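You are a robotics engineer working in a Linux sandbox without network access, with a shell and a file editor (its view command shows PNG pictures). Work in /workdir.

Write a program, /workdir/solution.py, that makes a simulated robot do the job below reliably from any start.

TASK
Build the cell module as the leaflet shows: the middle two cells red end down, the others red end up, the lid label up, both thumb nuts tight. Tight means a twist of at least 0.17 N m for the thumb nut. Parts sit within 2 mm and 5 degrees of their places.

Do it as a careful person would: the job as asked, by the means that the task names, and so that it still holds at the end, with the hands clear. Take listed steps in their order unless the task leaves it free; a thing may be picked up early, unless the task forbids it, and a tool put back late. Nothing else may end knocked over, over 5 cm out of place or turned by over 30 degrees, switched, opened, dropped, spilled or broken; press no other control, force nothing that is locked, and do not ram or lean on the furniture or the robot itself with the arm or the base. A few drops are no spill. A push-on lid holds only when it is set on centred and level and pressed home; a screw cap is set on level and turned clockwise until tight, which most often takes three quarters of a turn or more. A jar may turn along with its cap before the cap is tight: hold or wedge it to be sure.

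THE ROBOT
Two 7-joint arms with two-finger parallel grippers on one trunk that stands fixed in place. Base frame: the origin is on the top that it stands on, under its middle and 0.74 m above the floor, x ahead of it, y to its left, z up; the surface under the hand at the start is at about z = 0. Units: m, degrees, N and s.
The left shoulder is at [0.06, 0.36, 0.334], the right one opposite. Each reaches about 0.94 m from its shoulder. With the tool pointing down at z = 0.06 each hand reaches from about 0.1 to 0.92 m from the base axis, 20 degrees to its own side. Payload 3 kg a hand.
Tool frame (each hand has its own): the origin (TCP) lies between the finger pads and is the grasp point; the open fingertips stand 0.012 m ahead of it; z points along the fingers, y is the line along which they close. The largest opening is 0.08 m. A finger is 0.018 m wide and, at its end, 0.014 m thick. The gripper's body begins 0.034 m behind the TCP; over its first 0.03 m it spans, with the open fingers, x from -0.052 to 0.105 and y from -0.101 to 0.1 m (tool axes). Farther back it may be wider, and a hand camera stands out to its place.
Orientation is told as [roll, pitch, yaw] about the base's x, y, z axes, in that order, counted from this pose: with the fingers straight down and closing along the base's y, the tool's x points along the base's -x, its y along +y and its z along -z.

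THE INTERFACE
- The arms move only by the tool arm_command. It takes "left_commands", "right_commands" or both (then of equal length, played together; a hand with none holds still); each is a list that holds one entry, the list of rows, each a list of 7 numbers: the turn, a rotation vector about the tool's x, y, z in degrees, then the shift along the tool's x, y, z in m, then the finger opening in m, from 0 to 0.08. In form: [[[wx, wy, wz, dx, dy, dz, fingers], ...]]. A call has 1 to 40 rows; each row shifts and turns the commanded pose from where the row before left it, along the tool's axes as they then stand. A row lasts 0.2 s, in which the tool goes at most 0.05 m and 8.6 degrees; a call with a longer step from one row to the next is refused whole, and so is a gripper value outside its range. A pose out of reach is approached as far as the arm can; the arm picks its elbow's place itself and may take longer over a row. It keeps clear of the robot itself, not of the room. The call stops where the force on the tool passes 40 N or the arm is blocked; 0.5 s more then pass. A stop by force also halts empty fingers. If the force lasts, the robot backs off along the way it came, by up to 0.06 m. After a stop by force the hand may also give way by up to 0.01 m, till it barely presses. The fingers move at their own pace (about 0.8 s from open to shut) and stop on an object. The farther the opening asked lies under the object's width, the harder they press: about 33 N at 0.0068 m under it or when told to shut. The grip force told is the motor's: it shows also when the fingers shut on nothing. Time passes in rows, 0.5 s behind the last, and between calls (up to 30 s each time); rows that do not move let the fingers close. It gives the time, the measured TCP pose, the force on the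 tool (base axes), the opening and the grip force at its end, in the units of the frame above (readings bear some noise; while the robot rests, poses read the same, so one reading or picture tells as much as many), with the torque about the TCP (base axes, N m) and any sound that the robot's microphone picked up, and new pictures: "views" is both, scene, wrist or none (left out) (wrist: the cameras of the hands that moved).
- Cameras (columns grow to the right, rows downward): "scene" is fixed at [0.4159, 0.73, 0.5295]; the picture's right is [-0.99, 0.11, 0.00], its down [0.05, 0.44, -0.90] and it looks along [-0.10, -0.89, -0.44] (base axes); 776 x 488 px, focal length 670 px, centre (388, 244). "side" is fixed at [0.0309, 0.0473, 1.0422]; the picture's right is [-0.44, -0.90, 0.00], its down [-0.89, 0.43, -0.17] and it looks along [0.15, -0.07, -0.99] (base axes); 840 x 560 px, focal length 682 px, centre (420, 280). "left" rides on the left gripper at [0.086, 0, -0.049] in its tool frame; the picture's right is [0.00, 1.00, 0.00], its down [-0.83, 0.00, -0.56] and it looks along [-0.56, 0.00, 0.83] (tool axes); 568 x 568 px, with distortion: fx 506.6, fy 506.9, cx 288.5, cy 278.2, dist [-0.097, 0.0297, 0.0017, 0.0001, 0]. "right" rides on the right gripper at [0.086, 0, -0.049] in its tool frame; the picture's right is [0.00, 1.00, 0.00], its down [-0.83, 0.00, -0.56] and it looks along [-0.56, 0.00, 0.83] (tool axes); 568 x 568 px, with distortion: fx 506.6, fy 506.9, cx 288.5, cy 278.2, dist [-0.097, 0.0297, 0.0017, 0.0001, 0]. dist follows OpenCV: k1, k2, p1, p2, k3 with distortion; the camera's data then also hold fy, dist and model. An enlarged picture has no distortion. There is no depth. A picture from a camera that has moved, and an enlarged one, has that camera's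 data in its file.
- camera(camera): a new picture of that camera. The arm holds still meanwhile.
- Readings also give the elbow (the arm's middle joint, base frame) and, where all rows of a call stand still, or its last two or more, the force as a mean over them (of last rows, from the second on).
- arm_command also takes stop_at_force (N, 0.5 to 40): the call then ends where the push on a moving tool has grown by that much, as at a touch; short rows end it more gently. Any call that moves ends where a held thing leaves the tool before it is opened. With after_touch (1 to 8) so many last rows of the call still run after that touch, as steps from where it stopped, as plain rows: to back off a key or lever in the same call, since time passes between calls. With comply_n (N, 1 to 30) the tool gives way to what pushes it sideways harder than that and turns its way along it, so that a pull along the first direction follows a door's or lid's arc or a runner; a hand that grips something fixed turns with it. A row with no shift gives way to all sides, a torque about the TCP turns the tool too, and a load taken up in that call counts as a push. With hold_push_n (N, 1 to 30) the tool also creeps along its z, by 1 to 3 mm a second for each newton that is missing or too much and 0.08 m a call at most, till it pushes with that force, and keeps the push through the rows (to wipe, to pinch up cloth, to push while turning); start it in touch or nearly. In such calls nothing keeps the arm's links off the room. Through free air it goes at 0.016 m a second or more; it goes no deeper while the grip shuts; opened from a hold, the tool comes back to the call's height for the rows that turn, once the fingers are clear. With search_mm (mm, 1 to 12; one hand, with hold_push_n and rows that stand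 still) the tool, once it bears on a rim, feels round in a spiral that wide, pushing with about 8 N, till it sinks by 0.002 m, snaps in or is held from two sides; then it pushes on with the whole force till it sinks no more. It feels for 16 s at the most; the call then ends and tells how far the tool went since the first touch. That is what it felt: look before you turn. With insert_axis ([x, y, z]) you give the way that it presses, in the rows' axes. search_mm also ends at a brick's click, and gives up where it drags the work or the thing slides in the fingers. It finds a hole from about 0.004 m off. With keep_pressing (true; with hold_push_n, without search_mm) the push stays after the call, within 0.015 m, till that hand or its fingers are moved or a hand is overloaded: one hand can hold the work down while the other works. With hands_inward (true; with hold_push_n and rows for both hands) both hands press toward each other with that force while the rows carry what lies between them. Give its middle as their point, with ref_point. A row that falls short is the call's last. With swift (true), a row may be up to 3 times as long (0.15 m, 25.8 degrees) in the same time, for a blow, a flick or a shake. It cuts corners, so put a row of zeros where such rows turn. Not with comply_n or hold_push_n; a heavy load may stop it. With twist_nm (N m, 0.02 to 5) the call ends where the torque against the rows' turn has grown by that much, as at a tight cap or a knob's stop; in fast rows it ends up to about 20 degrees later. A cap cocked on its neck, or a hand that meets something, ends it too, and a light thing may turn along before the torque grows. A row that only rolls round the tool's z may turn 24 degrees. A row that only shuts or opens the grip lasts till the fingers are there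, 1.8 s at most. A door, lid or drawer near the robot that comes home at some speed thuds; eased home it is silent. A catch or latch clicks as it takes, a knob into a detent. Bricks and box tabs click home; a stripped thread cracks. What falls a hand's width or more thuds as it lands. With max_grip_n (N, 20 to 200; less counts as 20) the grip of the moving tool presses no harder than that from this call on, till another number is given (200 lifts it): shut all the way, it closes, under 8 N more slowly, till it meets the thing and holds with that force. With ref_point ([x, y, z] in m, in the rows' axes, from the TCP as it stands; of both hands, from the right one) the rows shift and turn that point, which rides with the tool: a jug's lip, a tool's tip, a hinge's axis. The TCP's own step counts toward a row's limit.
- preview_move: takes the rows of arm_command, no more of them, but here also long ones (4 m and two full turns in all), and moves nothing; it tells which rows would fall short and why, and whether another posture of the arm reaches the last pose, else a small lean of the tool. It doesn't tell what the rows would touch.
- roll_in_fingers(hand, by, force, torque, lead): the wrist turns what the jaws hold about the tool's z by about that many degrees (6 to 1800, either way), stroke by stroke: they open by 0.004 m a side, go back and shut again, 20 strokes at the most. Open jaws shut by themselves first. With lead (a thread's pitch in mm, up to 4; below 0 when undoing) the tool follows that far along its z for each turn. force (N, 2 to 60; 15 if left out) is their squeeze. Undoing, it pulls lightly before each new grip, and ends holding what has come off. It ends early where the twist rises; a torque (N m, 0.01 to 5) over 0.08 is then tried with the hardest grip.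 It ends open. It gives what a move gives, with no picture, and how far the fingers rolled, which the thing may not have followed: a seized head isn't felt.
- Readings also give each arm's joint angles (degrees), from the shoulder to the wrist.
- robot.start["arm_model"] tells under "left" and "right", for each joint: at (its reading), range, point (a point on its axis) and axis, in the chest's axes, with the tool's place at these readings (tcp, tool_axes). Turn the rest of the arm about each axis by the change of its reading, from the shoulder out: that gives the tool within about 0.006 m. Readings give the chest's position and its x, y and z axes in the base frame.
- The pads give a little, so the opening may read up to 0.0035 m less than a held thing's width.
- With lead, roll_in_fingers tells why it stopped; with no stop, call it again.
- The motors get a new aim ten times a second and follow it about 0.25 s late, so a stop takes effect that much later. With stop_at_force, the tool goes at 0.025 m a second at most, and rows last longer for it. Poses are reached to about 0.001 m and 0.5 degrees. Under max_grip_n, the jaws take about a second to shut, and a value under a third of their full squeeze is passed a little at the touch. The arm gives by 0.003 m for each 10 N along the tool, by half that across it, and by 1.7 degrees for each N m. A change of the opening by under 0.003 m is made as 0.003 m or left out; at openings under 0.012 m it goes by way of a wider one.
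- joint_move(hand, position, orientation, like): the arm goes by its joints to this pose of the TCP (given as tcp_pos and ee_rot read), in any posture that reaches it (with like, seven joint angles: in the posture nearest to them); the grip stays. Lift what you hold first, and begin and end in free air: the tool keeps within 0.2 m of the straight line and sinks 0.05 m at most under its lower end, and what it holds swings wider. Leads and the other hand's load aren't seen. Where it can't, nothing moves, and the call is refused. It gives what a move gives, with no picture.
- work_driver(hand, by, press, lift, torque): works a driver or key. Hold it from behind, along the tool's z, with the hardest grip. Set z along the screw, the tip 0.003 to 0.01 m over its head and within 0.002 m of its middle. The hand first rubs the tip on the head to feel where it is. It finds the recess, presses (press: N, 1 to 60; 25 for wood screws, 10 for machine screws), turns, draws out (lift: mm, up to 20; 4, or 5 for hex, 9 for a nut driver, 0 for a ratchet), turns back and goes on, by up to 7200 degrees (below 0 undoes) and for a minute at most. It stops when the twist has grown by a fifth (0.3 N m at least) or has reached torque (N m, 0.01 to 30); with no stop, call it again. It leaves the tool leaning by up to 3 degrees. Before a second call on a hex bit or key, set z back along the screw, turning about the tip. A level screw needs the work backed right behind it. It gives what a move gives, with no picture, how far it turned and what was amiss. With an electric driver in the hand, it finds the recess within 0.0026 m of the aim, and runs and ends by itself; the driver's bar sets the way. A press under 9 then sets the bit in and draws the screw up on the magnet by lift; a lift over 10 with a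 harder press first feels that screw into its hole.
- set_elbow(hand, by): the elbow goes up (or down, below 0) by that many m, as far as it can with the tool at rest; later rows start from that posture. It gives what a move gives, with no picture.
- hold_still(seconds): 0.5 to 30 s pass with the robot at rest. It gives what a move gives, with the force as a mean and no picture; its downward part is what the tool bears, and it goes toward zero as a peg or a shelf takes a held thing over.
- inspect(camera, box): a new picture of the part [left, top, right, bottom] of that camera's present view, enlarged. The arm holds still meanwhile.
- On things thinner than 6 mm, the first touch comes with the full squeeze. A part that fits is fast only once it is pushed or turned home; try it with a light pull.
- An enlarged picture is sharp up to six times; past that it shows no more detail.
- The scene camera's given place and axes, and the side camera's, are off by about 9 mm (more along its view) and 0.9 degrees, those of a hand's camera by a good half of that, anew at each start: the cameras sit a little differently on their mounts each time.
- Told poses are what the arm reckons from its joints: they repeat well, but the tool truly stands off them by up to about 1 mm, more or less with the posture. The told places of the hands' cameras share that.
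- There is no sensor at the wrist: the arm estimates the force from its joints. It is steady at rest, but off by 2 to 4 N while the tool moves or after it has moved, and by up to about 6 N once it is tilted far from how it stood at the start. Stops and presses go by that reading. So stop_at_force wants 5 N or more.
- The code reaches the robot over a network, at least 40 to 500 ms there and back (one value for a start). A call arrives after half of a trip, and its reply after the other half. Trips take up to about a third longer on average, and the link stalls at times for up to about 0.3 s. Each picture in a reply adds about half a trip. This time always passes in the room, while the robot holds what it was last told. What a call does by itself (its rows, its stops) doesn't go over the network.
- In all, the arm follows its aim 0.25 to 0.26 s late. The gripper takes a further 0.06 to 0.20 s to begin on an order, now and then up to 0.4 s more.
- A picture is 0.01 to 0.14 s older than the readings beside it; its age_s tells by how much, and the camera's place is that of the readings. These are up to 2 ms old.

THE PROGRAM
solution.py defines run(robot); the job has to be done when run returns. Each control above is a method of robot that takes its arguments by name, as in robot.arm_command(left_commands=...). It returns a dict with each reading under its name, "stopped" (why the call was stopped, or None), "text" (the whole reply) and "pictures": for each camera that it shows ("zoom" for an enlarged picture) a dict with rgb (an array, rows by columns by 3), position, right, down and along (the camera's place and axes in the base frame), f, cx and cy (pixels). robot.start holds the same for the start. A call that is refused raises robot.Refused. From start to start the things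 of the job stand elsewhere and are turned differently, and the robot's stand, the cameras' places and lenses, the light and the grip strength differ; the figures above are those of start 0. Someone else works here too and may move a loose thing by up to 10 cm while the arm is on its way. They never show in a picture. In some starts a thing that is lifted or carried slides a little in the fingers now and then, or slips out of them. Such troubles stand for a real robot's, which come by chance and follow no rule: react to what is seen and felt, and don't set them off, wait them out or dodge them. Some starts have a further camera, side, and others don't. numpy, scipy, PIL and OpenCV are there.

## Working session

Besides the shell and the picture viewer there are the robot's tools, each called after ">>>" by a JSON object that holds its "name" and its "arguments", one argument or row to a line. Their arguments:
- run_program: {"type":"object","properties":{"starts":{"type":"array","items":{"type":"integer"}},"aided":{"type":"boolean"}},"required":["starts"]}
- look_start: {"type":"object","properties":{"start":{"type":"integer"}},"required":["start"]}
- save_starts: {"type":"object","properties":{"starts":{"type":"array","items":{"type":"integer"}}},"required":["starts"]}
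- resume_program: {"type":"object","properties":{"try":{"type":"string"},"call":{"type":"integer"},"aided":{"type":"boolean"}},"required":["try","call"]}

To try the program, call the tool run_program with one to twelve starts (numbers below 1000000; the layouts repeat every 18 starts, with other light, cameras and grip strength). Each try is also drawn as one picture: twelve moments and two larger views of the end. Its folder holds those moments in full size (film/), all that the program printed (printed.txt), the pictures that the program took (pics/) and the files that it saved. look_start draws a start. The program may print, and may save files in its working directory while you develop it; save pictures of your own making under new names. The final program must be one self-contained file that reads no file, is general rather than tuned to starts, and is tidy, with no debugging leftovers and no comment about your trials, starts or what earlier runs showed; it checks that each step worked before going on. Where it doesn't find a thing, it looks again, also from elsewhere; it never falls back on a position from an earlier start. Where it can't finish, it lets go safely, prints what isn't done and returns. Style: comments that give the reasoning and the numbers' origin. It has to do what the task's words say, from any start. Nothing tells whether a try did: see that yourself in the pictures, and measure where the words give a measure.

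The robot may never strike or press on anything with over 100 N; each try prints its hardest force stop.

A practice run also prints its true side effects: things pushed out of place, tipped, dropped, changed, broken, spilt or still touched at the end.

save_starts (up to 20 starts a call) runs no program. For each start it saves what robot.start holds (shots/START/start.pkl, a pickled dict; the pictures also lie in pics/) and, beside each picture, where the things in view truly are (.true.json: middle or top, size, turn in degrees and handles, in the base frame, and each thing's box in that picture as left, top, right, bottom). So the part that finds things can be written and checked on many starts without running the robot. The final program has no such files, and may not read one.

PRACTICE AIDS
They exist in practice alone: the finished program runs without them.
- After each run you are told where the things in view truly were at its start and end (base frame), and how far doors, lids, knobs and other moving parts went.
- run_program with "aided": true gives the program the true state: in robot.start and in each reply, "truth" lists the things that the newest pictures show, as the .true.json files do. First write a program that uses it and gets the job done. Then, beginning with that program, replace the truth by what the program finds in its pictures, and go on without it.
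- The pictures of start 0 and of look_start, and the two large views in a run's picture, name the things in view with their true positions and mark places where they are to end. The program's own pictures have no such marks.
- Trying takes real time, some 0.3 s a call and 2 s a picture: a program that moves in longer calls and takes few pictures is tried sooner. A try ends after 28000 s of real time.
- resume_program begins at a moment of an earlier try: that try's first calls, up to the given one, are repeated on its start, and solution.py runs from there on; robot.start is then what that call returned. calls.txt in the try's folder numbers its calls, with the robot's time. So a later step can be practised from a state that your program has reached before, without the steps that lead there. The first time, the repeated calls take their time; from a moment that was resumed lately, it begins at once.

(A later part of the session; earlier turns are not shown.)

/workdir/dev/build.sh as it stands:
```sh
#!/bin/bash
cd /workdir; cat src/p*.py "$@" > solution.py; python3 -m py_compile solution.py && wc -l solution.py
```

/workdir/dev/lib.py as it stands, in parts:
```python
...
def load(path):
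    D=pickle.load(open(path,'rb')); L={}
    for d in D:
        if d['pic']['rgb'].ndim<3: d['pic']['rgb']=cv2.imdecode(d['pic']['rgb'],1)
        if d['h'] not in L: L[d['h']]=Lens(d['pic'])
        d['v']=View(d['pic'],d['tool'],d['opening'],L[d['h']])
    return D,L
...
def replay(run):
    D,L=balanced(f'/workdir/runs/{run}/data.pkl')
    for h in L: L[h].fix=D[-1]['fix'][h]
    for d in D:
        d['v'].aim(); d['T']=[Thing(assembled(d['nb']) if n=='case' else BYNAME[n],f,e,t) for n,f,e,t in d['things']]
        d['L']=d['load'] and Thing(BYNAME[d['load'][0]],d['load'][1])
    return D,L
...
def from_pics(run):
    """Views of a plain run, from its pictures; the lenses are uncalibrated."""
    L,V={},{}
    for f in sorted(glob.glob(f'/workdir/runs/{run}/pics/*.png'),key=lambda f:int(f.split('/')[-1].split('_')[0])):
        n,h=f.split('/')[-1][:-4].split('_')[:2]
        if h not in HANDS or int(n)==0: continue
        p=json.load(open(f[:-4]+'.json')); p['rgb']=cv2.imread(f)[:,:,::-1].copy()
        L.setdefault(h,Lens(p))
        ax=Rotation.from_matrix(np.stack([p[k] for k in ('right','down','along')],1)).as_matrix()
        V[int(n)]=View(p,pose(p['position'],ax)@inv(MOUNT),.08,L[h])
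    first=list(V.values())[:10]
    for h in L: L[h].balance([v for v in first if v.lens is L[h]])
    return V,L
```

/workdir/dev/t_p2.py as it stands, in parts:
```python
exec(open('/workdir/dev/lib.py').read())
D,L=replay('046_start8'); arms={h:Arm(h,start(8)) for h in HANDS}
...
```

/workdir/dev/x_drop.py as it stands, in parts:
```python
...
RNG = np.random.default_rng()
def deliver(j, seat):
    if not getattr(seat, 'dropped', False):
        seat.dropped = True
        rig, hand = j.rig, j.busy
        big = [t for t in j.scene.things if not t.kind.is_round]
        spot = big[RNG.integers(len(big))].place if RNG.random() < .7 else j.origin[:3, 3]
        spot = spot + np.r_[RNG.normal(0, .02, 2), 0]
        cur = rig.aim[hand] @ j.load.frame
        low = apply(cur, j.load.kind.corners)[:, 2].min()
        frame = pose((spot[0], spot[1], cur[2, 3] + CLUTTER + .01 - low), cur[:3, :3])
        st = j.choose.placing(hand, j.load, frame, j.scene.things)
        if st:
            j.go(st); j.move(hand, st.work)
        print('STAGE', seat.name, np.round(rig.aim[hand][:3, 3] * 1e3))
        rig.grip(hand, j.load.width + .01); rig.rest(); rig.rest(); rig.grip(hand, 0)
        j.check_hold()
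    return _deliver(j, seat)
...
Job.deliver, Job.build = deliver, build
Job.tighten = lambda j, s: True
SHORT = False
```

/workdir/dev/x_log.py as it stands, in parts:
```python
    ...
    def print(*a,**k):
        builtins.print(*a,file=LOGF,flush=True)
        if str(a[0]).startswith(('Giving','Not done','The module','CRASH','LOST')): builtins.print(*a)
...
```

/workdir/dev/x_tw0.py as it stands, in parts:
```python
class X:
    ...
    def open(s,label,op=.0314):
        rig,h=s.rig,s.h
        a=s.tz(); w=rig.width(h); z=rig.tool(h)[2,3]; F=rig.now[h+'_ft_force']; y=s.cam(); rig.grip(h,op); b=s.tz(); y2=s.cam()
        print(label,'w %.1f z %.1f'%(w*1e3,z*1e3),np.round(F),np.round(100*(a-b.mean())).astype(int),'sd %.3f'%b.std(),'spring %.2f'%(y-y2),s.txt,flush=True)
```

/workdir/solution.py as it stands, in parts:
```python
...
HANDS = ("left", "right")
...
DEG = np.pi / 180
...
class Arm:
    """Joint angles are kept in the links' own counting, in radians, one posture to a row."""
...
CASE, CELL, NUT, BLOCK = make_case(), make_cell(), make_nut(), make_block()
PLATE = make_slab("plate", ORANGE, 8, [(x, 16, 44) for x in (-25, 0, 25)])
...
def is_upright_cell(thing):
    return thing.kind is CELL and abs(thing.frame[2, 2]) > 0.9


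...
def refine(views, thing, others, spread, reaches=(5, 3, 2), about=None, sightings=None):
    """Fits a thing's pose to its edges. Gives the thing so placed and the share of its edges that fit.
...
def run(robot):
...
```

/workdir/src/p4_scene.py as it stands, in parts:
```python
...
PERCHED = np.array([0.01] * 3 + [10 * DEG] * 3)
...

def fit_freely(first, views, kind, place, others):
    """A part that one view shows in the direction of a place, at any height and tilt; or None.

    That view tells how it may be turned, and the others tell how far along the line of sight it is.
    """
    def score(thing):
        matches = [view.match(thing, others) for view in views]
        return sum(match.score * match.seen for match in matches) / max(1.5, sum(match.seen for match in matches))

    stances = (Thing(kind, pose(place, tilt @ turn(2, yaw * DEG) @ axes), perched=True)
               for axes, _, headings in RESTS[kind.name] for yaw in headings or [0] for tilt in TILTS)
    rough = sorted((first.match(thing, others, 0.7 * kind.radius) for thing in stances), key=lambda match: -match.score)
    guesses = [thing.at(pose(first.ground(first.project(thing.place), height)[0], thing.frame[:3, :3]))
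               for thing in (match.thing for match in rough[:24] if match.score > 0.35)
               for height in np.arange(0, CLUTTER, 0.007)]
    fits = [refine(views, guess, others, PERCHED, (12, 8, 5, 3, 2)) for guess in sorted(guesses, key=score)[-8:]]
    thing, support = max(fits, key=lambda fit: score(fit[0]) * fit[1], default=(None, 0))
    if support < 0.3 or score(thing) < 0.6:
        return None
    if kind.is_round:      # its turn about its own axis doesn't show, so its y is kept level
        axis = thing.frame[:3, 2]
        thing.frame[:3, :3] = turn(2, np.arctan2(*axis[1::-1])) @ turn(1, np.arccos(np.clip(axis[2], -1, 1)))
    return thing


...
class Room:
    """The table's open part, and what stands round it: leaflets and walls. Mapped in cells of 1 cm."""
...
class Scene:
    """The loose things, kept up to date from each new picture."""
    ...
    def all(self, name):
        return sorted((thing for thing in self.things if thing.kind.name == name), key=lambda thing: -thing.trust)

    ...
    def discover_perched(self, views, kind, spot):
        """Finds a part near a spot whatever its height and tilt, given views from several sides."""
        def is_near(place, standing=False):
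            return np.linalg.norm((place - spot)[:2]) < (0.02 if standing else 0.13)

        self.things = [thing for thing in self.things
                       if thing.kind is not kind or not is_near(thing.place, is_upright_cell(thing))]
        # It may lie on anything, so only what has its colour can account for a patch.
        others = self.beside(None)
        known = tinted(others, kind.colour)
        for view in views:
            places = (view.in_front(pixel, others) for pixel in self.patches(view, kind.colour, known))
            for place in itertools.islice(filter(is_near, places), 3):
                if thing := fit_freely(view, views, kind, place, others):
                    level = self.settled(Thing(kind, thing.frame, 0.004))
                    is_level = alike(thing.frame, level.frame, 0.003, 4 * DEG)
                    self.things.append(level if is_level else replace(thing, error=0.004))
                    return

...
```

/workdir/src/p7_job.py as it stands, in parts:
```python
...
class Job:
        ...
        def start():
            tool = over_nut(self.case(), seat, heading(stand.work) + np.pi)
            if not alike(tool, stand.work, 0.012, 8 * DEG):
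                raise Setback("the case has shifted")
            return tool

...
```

```bash
cd /workdir; python3 - <<'E'
import json
P=[json.load(open(f'runs/045_start{s}/pics/000_left.json'))['position'] for s in (318464,610397)]
s=open('dev/x_drop.py').read()
s=s.replace("    if not getattr(seat, 'dropped', False):\n","    if not hasattr(seat, 'dropped'): seat.dropped = RNG.random() < .45 or any(np.allclose(j.rig.robot.start['pictures']['left']['position'], p, atol=.001) for p in %r)\n    if not seat.dropped:\n"%P)
s=s.replace("Job.tighten = lambda j, s: True","""Job.tighten = lambda j, s: True
_fetch = Job.fetch
import time as _t; _T0 = _t.time()
_look = Job.look
def look(j, h):
    if _t.time() - _T0 > 1300: raise RuntimeError('time is up')
    return _look(j, h)
Job.look = look""")
open('dev/x_drop2.py','w').write(s); print(P)
E
dev/build.sh dev/x_drop2.py dev/x_log.py
```

```text
[[0.4545, 0.3684, 0.3706], [0.4422, -0.0154, 0.382]]
2595 solution.py
```

>>> {"name": "run_program", "arguments": {
  "starts": [318464,610397,3,12,14,17],
  "aided": true
}}

```text
start 318464: the program ran to its end; ended at 662 s after 322 calls; force stops 0; side effects: none; picture: runs/047_start318464/film.png
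truly, at the start (base frame, m): cell case middle [0.269, -0.01, 0.051], turned 0.0 degrees; battery cell middle [0.185, 0.287, 0.035], turned -9.0 degrees; battery cell middle [0.285, 0.199, 0.041], turned -100.0 degrees; battery cell middle [0.343, 0.24, 0.041], turned -100.0 degrees; battery cell middle [0.277, 0.15, 0.041], turned -100.0 degrees; battery cell middle [0.335, 0.191, 0.041], turned -100.0 degrees; battery cell middle [0.468, 0.132, 0.035], turned 45.0 degrees; contact plate middle [0.127, -0.212, 0.004], turned -33.0 degrees; module lid middle [0.285, -0.169, 0.006], turned -157.0 degrees; thumb nut middle [0.304, 0.077, 0.007], turned 98.0 degrees; thumb nut middle [0.399, -0.023, 0.007], turned -148.0 degrees; leaflet middle [0.61, 0.048, 0.133], turned -90.0 degrees; cell block middle [0.31, 0.195, 0.012], turned -100.0 degrees
truly, at the end (base frame, m): cell case middle [0.269, -0.01, 0.051], turned 0.0 degrees; battery cell middle [0.295, 0.003, 0.039], turned -32.0 degrees; battery cell middle [0.245, 0.003, 0.039], turned -85.0 degrees; battery cell middle [0.269, -0.022, 0.039], turned -118.0 degrees; battery cell middle [0.269, 0.003, 0.039], turned 124.0 degrees; battery cell middle [0.294, -0.023, 0.039], turned -145.0 degrees; battery cell middle [0.245, -0.022, 0.039], turned 75.0 degrees; contact plate middle [0.269, -0.01, 0.078], turned 180.0 degrees; module lid middle [0.269, -0.01, 0.088], turned -180.0 degrees; thumb nut middle [0.318, -0.01, 0.105], turned -171.0 degrees; thumb nut middle [0.22, -0.01, 0.105], turned 137.0 degrees
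The module is built and both nuts are tight.

start 610397: the program ran to its end; ended at 610 s after 301 calls; force stops 0; side effects: none; picture: runs/047_start610397/film.png
truly, at the start (base frame, m): cell case middle [0.336, -0.642, 0.051], turned -104.0 degrees; battery cell middle [0.116, -0.155, 0.035], turned 87.0 degrees; battery cell middle [0.28, -0.251, 0.041], turned -85.0 degrees; battery cell middle [0.325, -0.197, 0.041], turned -85.0 degrees; battery cell middle [0.284, -0.3, 0.041], turned -85.0 degrees; battery cell middle [0.329, -0.246, 0.041], turned -85.0 degrees; battery cell middle [0.3, -0.368, 0.035], turned 51.0 degrees; contact plate middle [0.174, -0.452, 0.004], turned 111.0 degrees; module lid middle [0.096, -0.634, 0.006], turned 96.0 degrees; thumb nut middle [0.299, -0.424, 0.007], turned -159.0 degrees; thumb nut middle [0.302, -0.506, 0.007], turned -94.0 degrees
truly, at the end (base frame, m): cell case middle [0.337, -0.642, 0.051], turned -104.0 degrees; battery cell middle [0.33, -0.614, 0.039], turned 28.0 degrees; battery cell middle [0.318, -0.663, 0.039], turned -174.0 degrees; battery cell middle [0.324, -0.638, 0.039], turned 127.0 degrees; battery cell middle [0.349, -0.644, 0.039], turned -69.0 degrees; battery cell middle [0.355, -0.62, 0.039], turned -159.0 degrees; battery cell middle [0.343, -0.669, 0.039], turned -52.0 degrees; contact plate middle [0.337, -0.642, 0.078], turned 77.0 degrees; module lid middle [0.337, -0.642, 0.088], turned 77.0 degrees; thumb nut middle [0.348, -0.594, 0.105], turned 97.0 degrees; thumb nut middle [0.325, -0.689, 0.105], turned 12.0 degrees
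The module is built and both nuts are tight.

start 3: the program ran to its end; ended at 1068 s after 494 calls; force stops 0; side effects: none; picture: runs/047_start3/film.png
truly, at the start (base frame, m): cell case middle [0.285, -0.055, 0.051], turned -91.0 degrees; battery cell middle [0.101, 0.123, 0.035], turned 79.0 degrees; battery cell middle [0.308, 0.225, 0.041], turned -97.0 degrees; battery cell middle [0.364, 0.269, 0.041], turned -97.0 degrees; battery cell middle [0.302, 0.176, 0.041], turned -97.0 degrees; battery cell middle [0.358, 0.219, 0.041], turned -97.0 degrees; battery cell middle [0.437, 0.116, 0.035], turned 167.0 degrees; contact plate middle [0.21, -0.252, 0.004], turned 65.0 degrees; module lid middle [0.358, -0.243, 0.006], turned 76.0 degrees; thumb nut middle [0.279, 0.093, 0.007], turned -135.0 degrees; thumb nut middle [0.429, 0.012, 0.007], turned 61.0 degrees; leaflet middle [0.59, -0.085, 0.133], turned -89.0 degrees; cell block middle [0.333, 0.222, 0.012], turned -97.0 degrees
truly, at the end (base frame, m): cell case middle [0.286, -0.054, 0.051], turned -91.0 degrees; battery cell middle [0.274, -0.029, 0.039], turned 62.0 degrees; battery cell middle [0.272, -0.079, 0.039], turned -153.0 degrees; battery cell middle [0.298, -0.055, 0.039], turned -162.0 degrees; battery cell middle [0.274, -0.054, 0.039], turned -113.0 degrees; battery cell middle [0.299, -0.029, 0.039], turned -169.0 degrees; battery cell middle [0.298, -0.08, 0.039], turned 105.0 degrees; contact plate middle [0.285, -0.055, 0.078], turned 89.0 degrees; module lid middle [0.286, -0.054, 0.088], turned 89.0 degrees; thumb nut middle [0.287, -0.005, 0.105], turned -46.0 degrees; thumb nut middle [0.285, -0.103, 0.105], turned -130.0 degrees
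The module is built and both nuts are tight.

start 12: the program ran to its end; ended at 1122 s after 564 calls; force stops 0; side effects: none; picture: runs/047_start12/film.png
truly, at the start (base frame, m): cell case middle [0.1, 0.119, 0.051], turned 11.0 degrees; battery cell middle [0.119, 0.26, 0.035], turned 8.0 degrees; battery cell middle [0.243, 0.172, 0.041], turned -88.0 degrees; battery cell middle [0.291, 0.224, 0.041], turned -88.0 degrees; battery cell middle [0.245, 0.122, 0.041], turned -88.0 degrees; battery cell middle [0.293, 0.174, 0.041], turned -88.0 degrees; battery cell middle [0.401, 0.112, 0.035], turned -79.0 degrees; contact plate middle [0.183, -0.183, 0.004], turned -93.0 degrees; module lid middle [0.326, -0.216, 0.006], turned -103.0 degrees; thumb nut middle [0.268, 0.066, 0.007], turned 179.0 degrees; thumb nut middle [0.394, 0.023, 0.007], turned -71.0 degrees; leaflet middle [0.546, -0.013, 0.133], turned -86.0 degrees; cell block middle [0.268, 0.173, 0.012], turned -88.0 degrees
truly, at the end (base frame, m): cell case middle [0.241, -0.097, 0.051], turned -48.0 degrees; battery cell middle [0.233, -0.07, 0.039], turned 95.0 degrees; battery cell middle [0.249, -0.125, 0.039], turned 161.0 degrees; battery cell middle [0.251, -0.089, 0.039], turned 116.0 degrees; battery cell middle [0.232, -0.105, 0.039], turned -76.0 degrees; battery cell middle [0.267, -0.107, 0.039], turned 25.0 degrees; battery cell middle [0.215, -0.087, 0.039], turned 53.0 degrees; contact plate middle [0.242, -0.098, 0.078], turned -47.0 degrees; module lid middle [0.241, -0.098, 0.088], turned 133.0 degrees; thumb nut middle [0.263, 0.056, 0.007], turned -175.0 degrees; thumb nut middle [0.394, 0.023, 0.007], turned -71.0 degrees; cell block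 middle [0.268, 0.173, 0.012], turned -88.0 degrees; leaflet middle [0.546, -0.013, 0.133], turned -86.0 degrees
CRASH 
    r=f(self,*a,**k)
  File "solution.py", line 2372, in recover
    self.look(hand)
    ~~~~~~~~~^^^^^^
  File "solution.py", line 2499, in look
    if _t.time() - _T0 > 1300: raise RuntimeError('time is up')
                               ^^^^^^^^^^^^^^^^^^^^^^^^^^^^^^^^
RuntimeError: time is up

start 14: the program ran to its end; ended at 1118 s after 531 calls; force stops 0; side effects: bm nut1 is still touched; picture: runs/047_start14/film.png
truly, at the start (base frame, m): cell case middle [0.221, -0.041, 0.051], turned -25.0 degrees; battery cell middle [0.118, 0.224, 0.035], turned 122.0 degrees; battery cell middle [0.307, 0.155, 0.041], turned -87.0 degrees; battery cell middle [0.355, 0.207, 0.041], turned -87.0 degrees; battery cell middle [0.309, 0.105, 0.041], turned -87.0 degrees; battery cell middle [0.357, 0.157, 0.041], turned -87.0 degrees; battery cell middle [0.415, 0.053, 0.035], turned -82.0 degrees; contact plate middle [0.196, -0.209, 0.004], turned 103.0 degrees; module lid middle [0.406, -0.232, 0.006], turned -54.0 degrees; thumb nut middle [0.396, -0.035, 0.007], turned 147.0 degrees; thumb nut middle [0.424, -0.104, 0.007], turned -7.0 degrees; leaflet middle [0.582, 0.107, 0.133], turned -87.0 degrees; cell block middle [0.332, 0.156, 0.012], turned -87.0 degrees
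truly, at the end (base frame, m): cell case middle [0.221, -0.041, 0.051], turned -24.0 degrees; battery cell middle [0.249, -0.04, 0.039], turned 126.0 degrees; battery cell middle [0.238, -0.062, 0.039], turned -142.0 degrees; battery cell middle [0.216, -0.052, 0.039], turned -127.0 degrees; battery cell middle [0.226, -0.029, 0.039], turned -82.0 degrees; battery cell middle [0.193, -0.042, 0.039], turned -157.0 degrees; battery cell middle [0.204, -0.019, 0.039], turned -106.0 degrees; contact plate middle [0.221, -0.041, 0.078], turned 156.0 degrees; module lid middle [0.221, -0.04, 0.088], turned 156.0 degrees; thumb nut middle [0.176, -0.021, 0.105], turned 62.0 degrees; thumb nut middle [0.501, -0.129, 0.398], turned -97.0 degrees; leaflet middle [0.582, 0.107, 0.133], turned -87.0 degrees
CRASH "solution.py", line 1828, in observe
    return self.look(stand.hand)[0]
           ~~~~~~~~~^^^^^^^^^^^^
  File "solution.py", line 2499, in look
    if _t.time() - _T0 > 1300: raise RuntimeError('time is up')
                               ^^^^^^^^^^^^^^^^^^^^^^^^^^^^^^^^
RuntimeError: time is up

start 17: the program ran to its end; ended at 1055 s after 492 calls; force stops 0; side effects: bm nut0 is still touched; picture: runs/047_start17/film.png
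truly, at the start (base frame, m): cell case middle [0.336, -0.642, 0.051], turned -104.0 degrees; battery cell middle [0.116, -0.155, 0.035], turned 87.0 degrees; battery cell middle [0.28, -0.251, 0.041], turned -85.0 degrees; battery cell middle [0.325, -0.197, 0.041], turned -85.0 degrees; battery cell middle [0.284, -0.3, 0.041], turned -85.0 degrees; battery cell middle [0.329, -0.246, 0.041], turned -85.0 degrees; battery cell middle [0.3, -0.368, 0.035], turned 51.0 degrees; contact plate middle [0.174, -0.452, 0.004], turned 111.0 degrees; module lid middle [0.096, -0.634, 0.006], turned 96.0 degrees; thumb nut middle [0.299, -0.424, 0.007], turned -159.0 degrees; thumb nut middle [0.302, -0.506, 0.007], turned -94.0 degrees; leaflet middle [0.524, -0.526, 0.133], turned -94.0 degrees; cell block middle [0.304, -0.248, 0.012], turned -85.0 degrees
truly, at the end (base frame, m): cell case middle [0.335, -0.642, 0.051], turned -103.0 degrees; battery cell middle [0.353, -0.62, 0.039], turned -47.0 degrees; battery cell middle [0.329, -0.615, 0.039], turned 10.0 degrees; battery cell middle [0.323, -0.639, 0.039], turned 128.0 degrees; battery cell middle [0.347, -0.645, 0.039], turned -159.0 degrees; battery cell middle [0.341, -0.67, 0.039], turned -174.0 degrees; battery cell middle [0.317, -0.664, 0.039], turned -23.0 degrees; contact plate middle [0.335, -0.642, 0.078], turned -104.0 degrees; module lid middle [0.335, -0.643, 0.088], turned 77.0 degrees; thumb nut middle [0.347, -0.593, 0.132], turned 113.0 degrees; thumb nut middle [0.324, -0.69, 0.105], turned 43.0 degrees; leaflet middle [0.524, -0.526, 0.133], turned -94.0 degrees; cell block middle [0.304, -0.248, 0.012], turned -85.0 degrees
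CRASH , in deliver
    frame = self.see_case(*self.look(hand)).frame
                           ~~~~~~~~~^^^^^^
  File "solution.py", line 2499, in look
    if _t.time() - _T0 > 1300: raise RuntimeError('time is up')
                               ^^^^^^^^^^^^^^^^^^^^^^^^^^^^^^^^
RuntimeError: time is up
```

```bash
cd /workdir; for s in 318464 610397 3 12 14 17; do echo == $s; grep -E "DROP|EXAMINE|MAKE_WAY|LOST|trying again|DRAG|PUSH|SET_DOWN| end " runs/047_start$s/log.txt | grep -v "is not in the fingers" | cut -c1-170; done
```

```text
== 318464
[386|74] PUSH plate (127.0,-212.3,-0.1) left yaw -123 lean -10 q[-63, 27, -14, -115, -2, 148, 94] (-75.7,48.7)
[558|102] DRAG nutU (420.0,120.0) -0 -> -0
[662|109] end 56
== 610397
[368|68] DRAG plate (210.0,-520.0) 111 -> 111
[532|85] DRAG nutU (340.0,-450.0) 0 -> 0
[610|91] end 53
== 3
[281|53] DROP cell tool (294.8,-78.5,187.9) from (437.8,115.2,34.9) now (386.0,-152.0,11.0) t90
[330|61] EXAMINE cell (285.2,-55.4) #33 [('(384.8,-152.1,10.5)', '90', False, ' err(-1.2,-0.1,-0.5) tilt 90')]
cell 3: the part is not in its seat; trying again
cell 4: a move was stopped: stopped in row 4 (right hand): the held thing left the tool; the commanded pose is now the measured one; trying again
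[401|66] DROP cell tool (359.3,218.0,136.3) from (358.9,218.5,41.0) now (386.0,-152.0,11.0) t90
[434|68] DROP cell tool (293.4,189.0,187.8) from (309.1,224.4,41.0) now (386.0,-152.0,11.0) t90
[507|73] DROP cell tool (271.6,173.6,187.6) from (290.7,185.5,41.0) now (194.0,185.0,11.0) t90 (386.0,-152.0,11.0) t90
[571|80] DRAG cellL (430.0,-140.0) 145 -> -155
[748|91] DROP lid tool (347.7,-257.5,139.7) from (357.4,-242.5,-0.4) now (348.0,-258.0,6.0) t0
nut 2: a move was stopped: stopped (left hand): the held thing left the tool; the commanded pose is now the measured one; trying again
[875|102] DROP nut tool (350.4,-52.2,154.6) from (428.7,11.5,0.0) now (287.0,-5.0,105.0) t0 (358.0,-54.0,7.0) t0
[918|130] EXAMINE nut (285.9,-54.1) #80 [('(364.9,-53.6,15.2)', '137', True, ' err(2.5,0.7,3.5) tilt 0')]
nut 2: the part is not in its seat; trying again
[944|150] DRAG nutL (400.0,-80.0) -3 -> -3
[1068|158] end 87
== 12
[132|48] DRAG case (250.0,-50.0) 11 -> -49
[283|60] DROP cell tool (230.8,-62.3,187.9) from (292.0,224.6,41.0) now (84.0,-128.0,11.0) t90
[323|69] EXAMINE cell (250.5,-49.1) #31 [('(84.1,-127.9,10.5)', '90', False, ' err(0.1,0.1,-0.5) tilt 90')]
cell 2: the part is not in its seat; trying again
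[406|77] DROP cell tool (275.9,154.2,187.5) from (243.3,172.0,41.0) now 
[430|80] SET_DOWN (277.7,155.9,69.0) right yaw 135 lean 0 q[68, 13, 0, -124, 0, 138, -23] #39
cell 3: a closer look shows too little room for the hand; trying again
[442|83] SET_DOWN (277.7,155.9,69.0) right yaw -135 lean 0 q[68, 13, 0, -124, 0, 138, -113] #41
[483|99] EXAMINE cell (278.1,156.3) #47 [('(280.1,158.9,58.5)', '1', True, ' err(0.1,0.9,-0.5) tilt 0')]
cell 3: the cell did not lie as it seemed to; trying again
[620|111] DROP cell tool (301.7,-180.6,188.5) from (293.8,174.2,41.0) now (259.0,-165.0,11.0) t90
[665|119] DRAG cellL (320.0,-330.0) -12 -> 168
cell 6: a move was stopped: stopped in row 7 (left hand): the held thing left the tool; the commanded pose is now the measured one; trying again
[736|123] DROP cell tool (294.1,-325.0,130.8) from (318.1,-330.1,10.5) now (330.0,-372.0,11.0) t90
[769|128] SET_DOWN (320.7,-341.3,15.9) left yaw -74 lean -10 q[-68, 43, -2, -86, 0, 139, 49] #67
[815|141] EXAMINE cell (327.4,-364.5) #73 [('(327.5,-373.6,10.5)', '90', False, ' err(-0.5,-0.6,-0.5) tilt 90')]
cell 6: the cell did not lie as it seemed to; trying again
[948|151] DROP lid tool (268.3,-37.1,139.6) from (325.3,-216.8,-0.1) now (281.0,25.0,6.0) t0
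[992|180] EXAMINE lid (250.0,-48.9) #91 [('(281.2,25.0,0.0)', '0', False, ' err(0.2,0.0,0.1) tilt 0 dyaw -0.4')]
the lid: the part is not in its seat; trying again
[1016|183] DRAG case (240.0,-100.0) -48 -> -48
[1120|190] DROP nut tool (262.9,56.5,139.7) from (268.9,71.6,-0.0) now (263.0,56.0,7.0) t0 (394.0,23.0,7.0) t0
[1122|190] end 99
== 14
[454|75] DROP cell tool (323.3,163.7,187.9) from (117.8,223.0,35.0) now 
cell 6: the cell is not where it was; trying again
[498|81] SET_DOWN (320.2,165.0,69.0) right yaw 120 lean 0 q[62, 17, 1, -119, -1, 136, -11] #43
[540|94] EXAMINE cell (320.5,164.7) #49 [('(321.4,162.6,58.5)', '1', True, ' err(-0.6,-0.4,-0.5) tilt 0')]
cell 6: the cell did not lie as it seemed to; trying again
[684|104] DROP lid tool (442.0,-215.7,139.2) from (405.8,-231.5,-0.0) now (442.0,-216.0,6.0) t0
the lid: the lid does not go in; trying again
the lid: the lid does not go in; trying again
[856|129] SET_DOWN (439.5,-210.4,14.2) left yaw -0 lean -4 q[-58, 36, 1, -97, 3, 135, -14] #77
[1027|141] DROP nut tool (409.2,-110.3,139.5) from (424.2,-104.0,0.1) now (176.0,-21.0,105.0) t0 (409.0,-111.0,7.0) t0
nut 2: the case is not where it was; trying again
[1118|159] end 98
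== 17
[244|47] DROP cell tool (100.0,-653.5,187.8) from (279.9,-250.5,41.1) now (37.0,-662.0,11.0) t90
[416|59] DROP cell tool (12.2,-666.0,142.0) from (35.9,-661.9,10.4) now (37.0,-661.0,11.0) t90
[468|62] DRAG plate (200.0,-540.0) 111 -> 111
[532|65] DROP plate tool (110.2,-643.1,140.9) from (200.6,-539.4,0.3) now (107.0,-645.0,16.0) t0
the plate: the plate is not where it was; trying again
the plate: the plate is not where it was; trying again
[612|92] EXAMINE plate (100.2,-641.6) #52 [('(107.3,-644.1,11.7)', '0', True, ' err(0.3,0.9,-0.3) tilt 0 dyaw -0.2')]
[694|102] EXAMINE lid (334.4,-642.8) #62 [('(96.3,-633.7,-0.0)', '0', False, ' err(-0.7,0.3,0.0) tilt 0 dyaw -0.9')]
[725|103] DROP lid tool (97.3,-633.5,140.9) from (96.8,-633.7,-0.2) now (98.0,-633.0,6.0) t0
[799|112] DROP nut tool (301.5,-505.9,139.5) from (301.4,-506.2,0.0) now (299.0,-424.0,7.0) t0 (301.0,-506.0,7.0) t0
[847|119] DRAG nutU (330.0,-450.0) 0 -> 0
[900|120] DROP nut tool (330.9,-618.9,139.7) from (331.0,-449.7,0.0) now (330.0,-620.0,101.0) t0 (324.0,-690.0,105.0) t0
[948|171] EXAMINE nut (334.5,-642.7) #86 []
nut 2: the part is not in its seat; trying again
[1010|196] EXAMINE nut (335.0,-642.5) #92 [('(330.1,-620.2,94.0)', '3', True, ' err(-0.1,0.1,-0.5) tilt 0')]
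[1054|198] end 93
```

```bash
cd /workdir; awk '/DROP lid/{f=1} f{print; n++} n>22{exit}' runs/047_start14/log.txt | cut -c1-170; echo ...; awk '/SET_DOWN \(439/{f=1} f{print; n++} n>30{exit}' runs/047_start14/log.txt | cut -c1-170; echo; grep -B8 -A8 "nut 2: the case is not" runs/047_start14/log.txt | cut -c1-170
```

```text
[684|104] DROP lid tool (442.0,-215.7,139.2) from (405.8,-231.5,-0.0) now (442.0,-216.0,6.0) t0
[689|105] PICK lid (444.3,-218.9,-0.1) left yaw 127 lean 0 q[-59, 38, 3, -92, -2, 130, 223] hold (0.0,0.0,14.5) #59
[706|106]   taken 0.00 0.00 0.0 #60
[706|106]   held w 0.0531 37.9
[716|107]   load (-0.0,0.4,14.3) tilt 0.0 sup 0.17  err(2.6,-1.4,1.1) tilt 0 dyaw -0.2 #61
[716|108]   case (220.8,-40.3) -24.4  err(-0.2,0.7,0.3) tilt 0 dyaw 0.6
      ["stopped in row 2 (left hand): the force on the tool changed by as much as was asked; the commanded pose now 
[721|108]   lower False dz 21.7 [-0.7, 1.2, 1.4]
[724|109]   load (-0.0,0.4,14.3) tilt 0.0 sup 0.16  err(2.4,-1.0,0.6) tilt 0 dyaw -0.2 #62
[724|109]   case (220.8,-40.6) -24.3  err(-0.2,0.4,0.2) tilt 0 dyaw 0.7
      ["stopped in row 2 (left hand): the force on the tool changed by as much as was asked; the commanded pose now 
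[730|109]   lower False dz 21.8 [-0.3, 1.3, 1.3]
[734|110]   load (-0.0,0.4,14.3) tilt 0.0 sup 0.14  err(2.6,-1.0,1.0) tilt 0 dyaw -0.1 #63
[734|110]   case (221.1,-40.3) -24.2  err(0.1,0.7,0.3) tilt 0 dyaw 0.8
[739|111]   load (-0.0,0.4,14.3) tilt 0.0 sup 0.16  err(2.4,-1.6,1.0) tilt 0 dyaw -0.4 #64
[739|111]   case (220.8,-40.6) -24.3  err(-0.2,0.4,0.3) tilt 0 dyaw 0.7
      ["stopped in row 2 (left hand): the force on the tool changed by as much as was asked; the commanded pose now 
[745|111]   lower False dz 22.0 [-0.8, -0.1, 1.2]
[747|113]   load (1.0,0.4,14.8) tilt 4.8 sup 0.23  err(3.1,-1.3,-0.2) tilt 0 dyaw -0.3 #65
[747|113]   case (221.0,-40.7) -24.3  err(0.0,0.3,0.1) tilt 0 dyaw 0.7
      ["stopped in row 2 (left hand): the force on the tool changed by as much as was asked; the commanded pose now 
[753|113]   lower False dz 24.8 [-0.8, 0.1, -0.2]
[754|114]   load (1.1,0.3,14.9) tilt 5.3 sup 0.23  err(3.1,-1.4,0.4) tilt 4 dyaw -0.2 #66
...
[856|129] SET_DOWN (439.5,-210.4,14.2) left yaw -0 lean -4 q[-58, 36, 1, -97, 3, 135, -14] #77
[861|130]   load (0.4,0.4,14.2) tilt 3.6 sup 0.13  err(-3.5,0.9,0.2) tilt 0 dyaw -0.3 #77
[870|130]   lower True dz 0.3 [-0.6, 1.0, 1.0]
[875|131] PICK lid (443.7,-210.3,-0.3) right yaw -0 lean 0 q[38, -1, -17, -154, -1, 153, 67] hold (0.0,0.0,14.5) #79
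[900|132]   taken 0.00 0.00 0.0 #80
[900|132]   held w 0.0531 38.0
[909|133]   load (-0.1,0.0,14.4) tilt 0.0 sup 0.40  err(-0.2,-0.6,-0.2) tilt 0 dyaw 0.2 #81
[909|134]   case (221.4,-40.8) -24.3  err(0.4,0.2,0.4) tilt 0 dyaw -0.3
      ["stopped in row 2 (right hand): the force on the tool changed by as much as was asked; the commanded pose now
[915|134]   lower True dz 0.4 [-0.5, 0.6, 2.3]
[929|135]   case (221.0,-39.9) -24.3  err(0.0,1.1,0.1) tilt 0 dyaw -0.3
[929|135]   sits the lid True 0 #82
[929|136] PICK nutU (395.2,-33.3,-0.0) right yaw 45 lean 0 q[33, 7, 11, -144, -2, 150, 46] hold (0.0,0.0,14.4) #83
[953|136]   held w 0.0238 38.0
      path right 4
[965|137]   load (0.0,0.0,14.4) tilt 0.0 sup 0.26  err(-0.2,-0.6,-0.5) tilt 0 #84
[965|138]   case (221.1,-41.3) -24.3  err(0.1,-0.3,-0.2) tilt 0 dyaw -0.3
      ["stopped in row 2 (right hand): the force on the tool changed by as much as was asked; the commanded pose now
[971|138]   lower True dz 0.6 [-1.0, 1.1, 2.6]
[987|139]   case (221.1,-41.2) -24.3  err(0.1,-0.2,0.4) tilt 0 dyaw -0.3
[987|139]   sits nut 1 True 0 #85
[987|139] TIGHTEN nut 1 case -24.3
[987|139]   tight grip 0 sum 270 case (-24.0, [0.221, -0.041]) rel [(105.0, 94.0)]
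[993|140]   case (221.1,-41.3) -24.3  err(0.1,-0.3,0.3) tilt 0 dyaw -0.3
[993|140]   sits nut 1 True 0 #86
[993|141] PICK nutU (424.3,-104.4,0.1) left yaw -45 lean 0 q[-49, 23, -3, -119, 2, 141, 37] hold (0.0,0.0,14.4) #87
[1015|141]   held w 0.0238 38.0
STAGE nut 2 [ 409. -111.  139.]
      ['heard: thud']
nut 2: the nut is not in the fingers; trying again
[1027|141] DROP nut tool (409.2,-110.3,139.5) from (424.2,-104.0,0.1) now (176.0,-21.0,105.0) t0 (409.0,-111.0,7.0) t0

[1015|141]   held w 0.0238 38.0
STAGE nut 2 [ 409. -111.  139.]
      ['heard: thud']
nut 2: the nut is not in the fingers; trying again
[1027|141] DROP nut tool (409.2,-110.3,139.5) from (424.2,-104.0,0.1) now (176.0,-21.0,105.0) t0 (409.0,-111.0,7.0) t0
[1032|142] PICK nutU (409.6,-110.5,0.0) left yaw -45 lean 0 q[-54, 22, 1, -120, -1, 142, 37] hold (-0.0,0.0,14.4) #89
[1047|142]   held w 0.0238 37.5
[1055|143]   load (-0.0,0.2,14.0) tilt -0.0 sup 0.34  err(0.4,1.2,0.6) tilt 0 #90
nut 2: the case is not where it was; trying again
[1064|144]   load (-0.0,0.2,14.0) tilt -0.0 sup 0.25  err(0.2,0.1,-0.4) tilt 0 #91
[1072|146]   load (-0.0,0.2,14.0) tilt -0.0 sup 0.26  err(0.0,0.6,0.2) tilt 0 #92
[1080|150]   load (-0.0,0.2,14.0) tilt -0.0 sup 0.28  err(0.0,0.0,0.3) tilt 0 #93
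[1089|153]   load (-0.0,0.2,14.0) tilt -0.0 sup 0.29  err(0.1,-0.4,-0.2) tilt 0 #94
      path left 4
[1096|153]   load (-0.0,0.2,14.0) tilt -0.0 sup 0.32  err(0.5,0.4,0.4) tilt 0 #95
[1102|153]   load (-0.0,0.2,14.0) tilt -0.0 sup 0.23  err(0.1,0.0,0.5) tilt 0 #96
[1108|154]   load (-0.0,0.2,14.0) tilt -0.0 sup 0.30  err(-0.3,-0.1,-0.4) tilt 0 #97
```

```bash
cd /workdir; python3 - <<'E'
def sub(f,a,b):
    s=open(f).read(); assert s.count(a)==1,(f,a,s.count(a)); open(f,'w').write(s.replace(a,b))
S='src/p4_scene.py'
sub(S,'''def fit_freely(first, views, kind, place, others):''','''def fit_freely(first, views, kind, place, others, doubted):''')
sub(S,'''    That view tells how it may be turned, and the others tell how far along the line of sight it is.
''','''    That view tells how it may be turned, and the others tell how far along the line of sight it is.
    The poses that were doubted keep their chance.
''')
sub(S,'''    fits = [refine(views, guess, others, PERCHED, (12, 8, 5, 3, 2)) for guess in sorted(guesses, key=score)[-8:]]
''','''    guesses = sorted(guesses, key=score)[-8:] + [replace(thing, perched=True) for thing in doubted
                                                 if np.linalg.norm((thing.place - place)[:2]) < 0.05]
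    fits = [refine(views, guess, others, PERCHED, (12, 8, 5, 3, 2)) for guess in guesses]
''')
sub(S,'''        self.things = [thing for thing in self.things
                       if thing.kind is not kind or not is_near(thing.place, is_upright_cell(thing))]
''','''        doubted = [thing for thing in self.all(kind.name) if is_near(thing.place, is_upright_cell(thing))]
        self.things = [thing for thing in self.things if thing not in doubted]
''')
sub(S,'''fit_freely(view, views, kind, place, others):''','''fit_freely(view, views, kind, place, others, doubted):''')
E
dev/build.sh; awk 'length>120' solution.py; cat > dev/t_p5.py <<'E'
exec(open('/workdir/dev/lib.py').read())
def t(run,last,kind,spot):
    D,L=replay(run); arms={h:Arm(h,start(int(run.split('start')[1])%18)) for h in HANDS}; idx=range(last-4,last)
    s=Scene(arms,Room([x['v'] for x in D[:10]],D[19]['T'])); s.things=list(D[idx[-1]]['T']); keep=list(s.things); t0=time.time()
    s.discover_perched([D[i]['v'] for i in idx],kind,np.array([*spot,.03]))
    print(run,kind.name,'%.0fs'%(time.time()-t0),[(np.round(x.place*1e3,1),round(np.arccos(x.frame[2,2])/DEG),x.perched) for x in s.things if x not in keep],[np.round(x.place*1e3) for x in keep if x.kind is kind],flush=True)
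if sys.argv[1]=='a': t('047_start3',80,NUT,(.286,-.054)); t('047_start12',47,CELL,(.278,.156))
else: t('047_start17',52,PLATE,(.1,-.6416)); t('047_start17',86,NUT,(.3345,-.6427))
E
timeout 300 python3 dev/t_p5.py a & timeout 300 python3 dev/t_p5.py b; wait; sed -n '/^def fit_freely/,/^def case_with/p;/def discover_perched/,/def follow_block/p' solution.py
```

```text
2460 solution.py
047_start17 plate 7s [(array([ 107.3, -644.1,   11.7]), 0, True)] [array([ 102., -641.,    0.])]
047_start3 nut 24s [(array([358.5, -53. ,   0. ]), 0, False)] [array([358., -53.,  -0.])]
047_start12 cell 13s [(array([280.1, 158.9,  58.5]), 1, True)] [array([401., 112.,  35.]), array([119., 260.,  35.]), array([294., 174.,  41.]), array([271., 145.,  41.])]
047_start17 nut 47s [] []
def fit_freely(first, views, kind, place, others, doubted):
    """A part that one view shows in the direction of a place, at any height and tilt; or None.

    That view tells how it may be turned, and the others tell how far along the line of sight it is.
    The poses that were doubted keep their chance.
    """
    def score(thing):
        matches = [view.match(thing, others) for view in views]
        return sum(match.score * match.seen for match in matches) / max(1.5, sum(match.seen for match in matches))

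    stances = (Thing(kind, pose(place, tilt @ turn(2, yaw * DEG) @ axes), perched=True)
               for axes, _, headings in RESTS[kind.name] for yaw in headings or [0] for tilt in TILTS)
    rough = sorted((first.match(thing, others, 0.7 * kind.radius) for thing in stances), key=lambda match: -match.score)
    guesses = [thing.at(pose(first.ground(first.project(thing.place), height)[0], thing.frame[:3, :3]))
               for thing in (match.thing for match in rough[:24] if match.score > 0.35)
               for height in np.arange(0, CLUTTER, 0.007)]
    guesses = sorted(guesses, key=score)[-8:] + [replace(thing, perched=True) for thing in doubted
                                                 if np.linalg.norm((thing.place - place)[:2]) < 0.05]
    fits = [refine(views, guess, others, PERCHED, (12, 8, 5, 3, 2)) for guess in guesses]
    thing, support = max(fits, key=lambda fit: score(fit[0]) * fit[1], default=(None, 0))
    if support < 0.3 or score(thing) < 0.6:
        return None
    if kind.is_round:      # its turn about its own axis doesn't show, so its y is kept level
        axis = thing.frame[:3, 2]
        thing.frame[:3, :3] = turn(2, np.arctan2(*axis[1::-1])) @ turn(1, np.arccos(np.clip(axis[2], -1, 1)))
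    return thing


def case_with(seats):
    def discover_perched(self, views, kind, spot):
        """Finds a part near a spot whatever its height and tilt, given views from several sides."""
        def is_near(place, standing=False):
            return np.linalg.norm((place - spot)[:2]) < (0.02 if standing else 0.13)

        doubted = [thing for thing in self.all(kind.name) if is_near(thing.place, is_upright_cell(thing))]
        self.things = [thing for thing in self.things if thing not in doubted]
        # It may lie on anything, so only what has its colour can account for a patch.
        others = self.beside(None)
        known = tinted(others, kind.colour)
        for view in views:
            places = (view.in_front(pixel, others) for pixel in self.patches(view, kind.colour, known))
            for place in itertools.islice(filter(is_near, places), 3):
                if thing := fit_freely(view, views, kind, place, others, doubted):
                    level = self.settled(Thing(kind, thing.frame, 0.004))
                    is_level = alike(thing.frame, level.frame, 0.003, 4 * DEG)
                    self.things.append(level if is_level else replace(thing, error=0.004))
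                    return

    def follow_block(self, view, held):
```

```bash
cd /workdir; dev/build.sh; grep -n -i -E "truth|STAGE|pickle|open\(" solution.py; cp solution.py bak/solution_048.py; cp -r src bak/src_048
```

```text
2460 solution.py
1026:    def is_open(self, point):
1127:                    or not self.room.is_open(spot)):
2454:    for stage in (job.build, lambda: job.insist(job.withdraw, "clearing the hands")):
2456:            stage()
```

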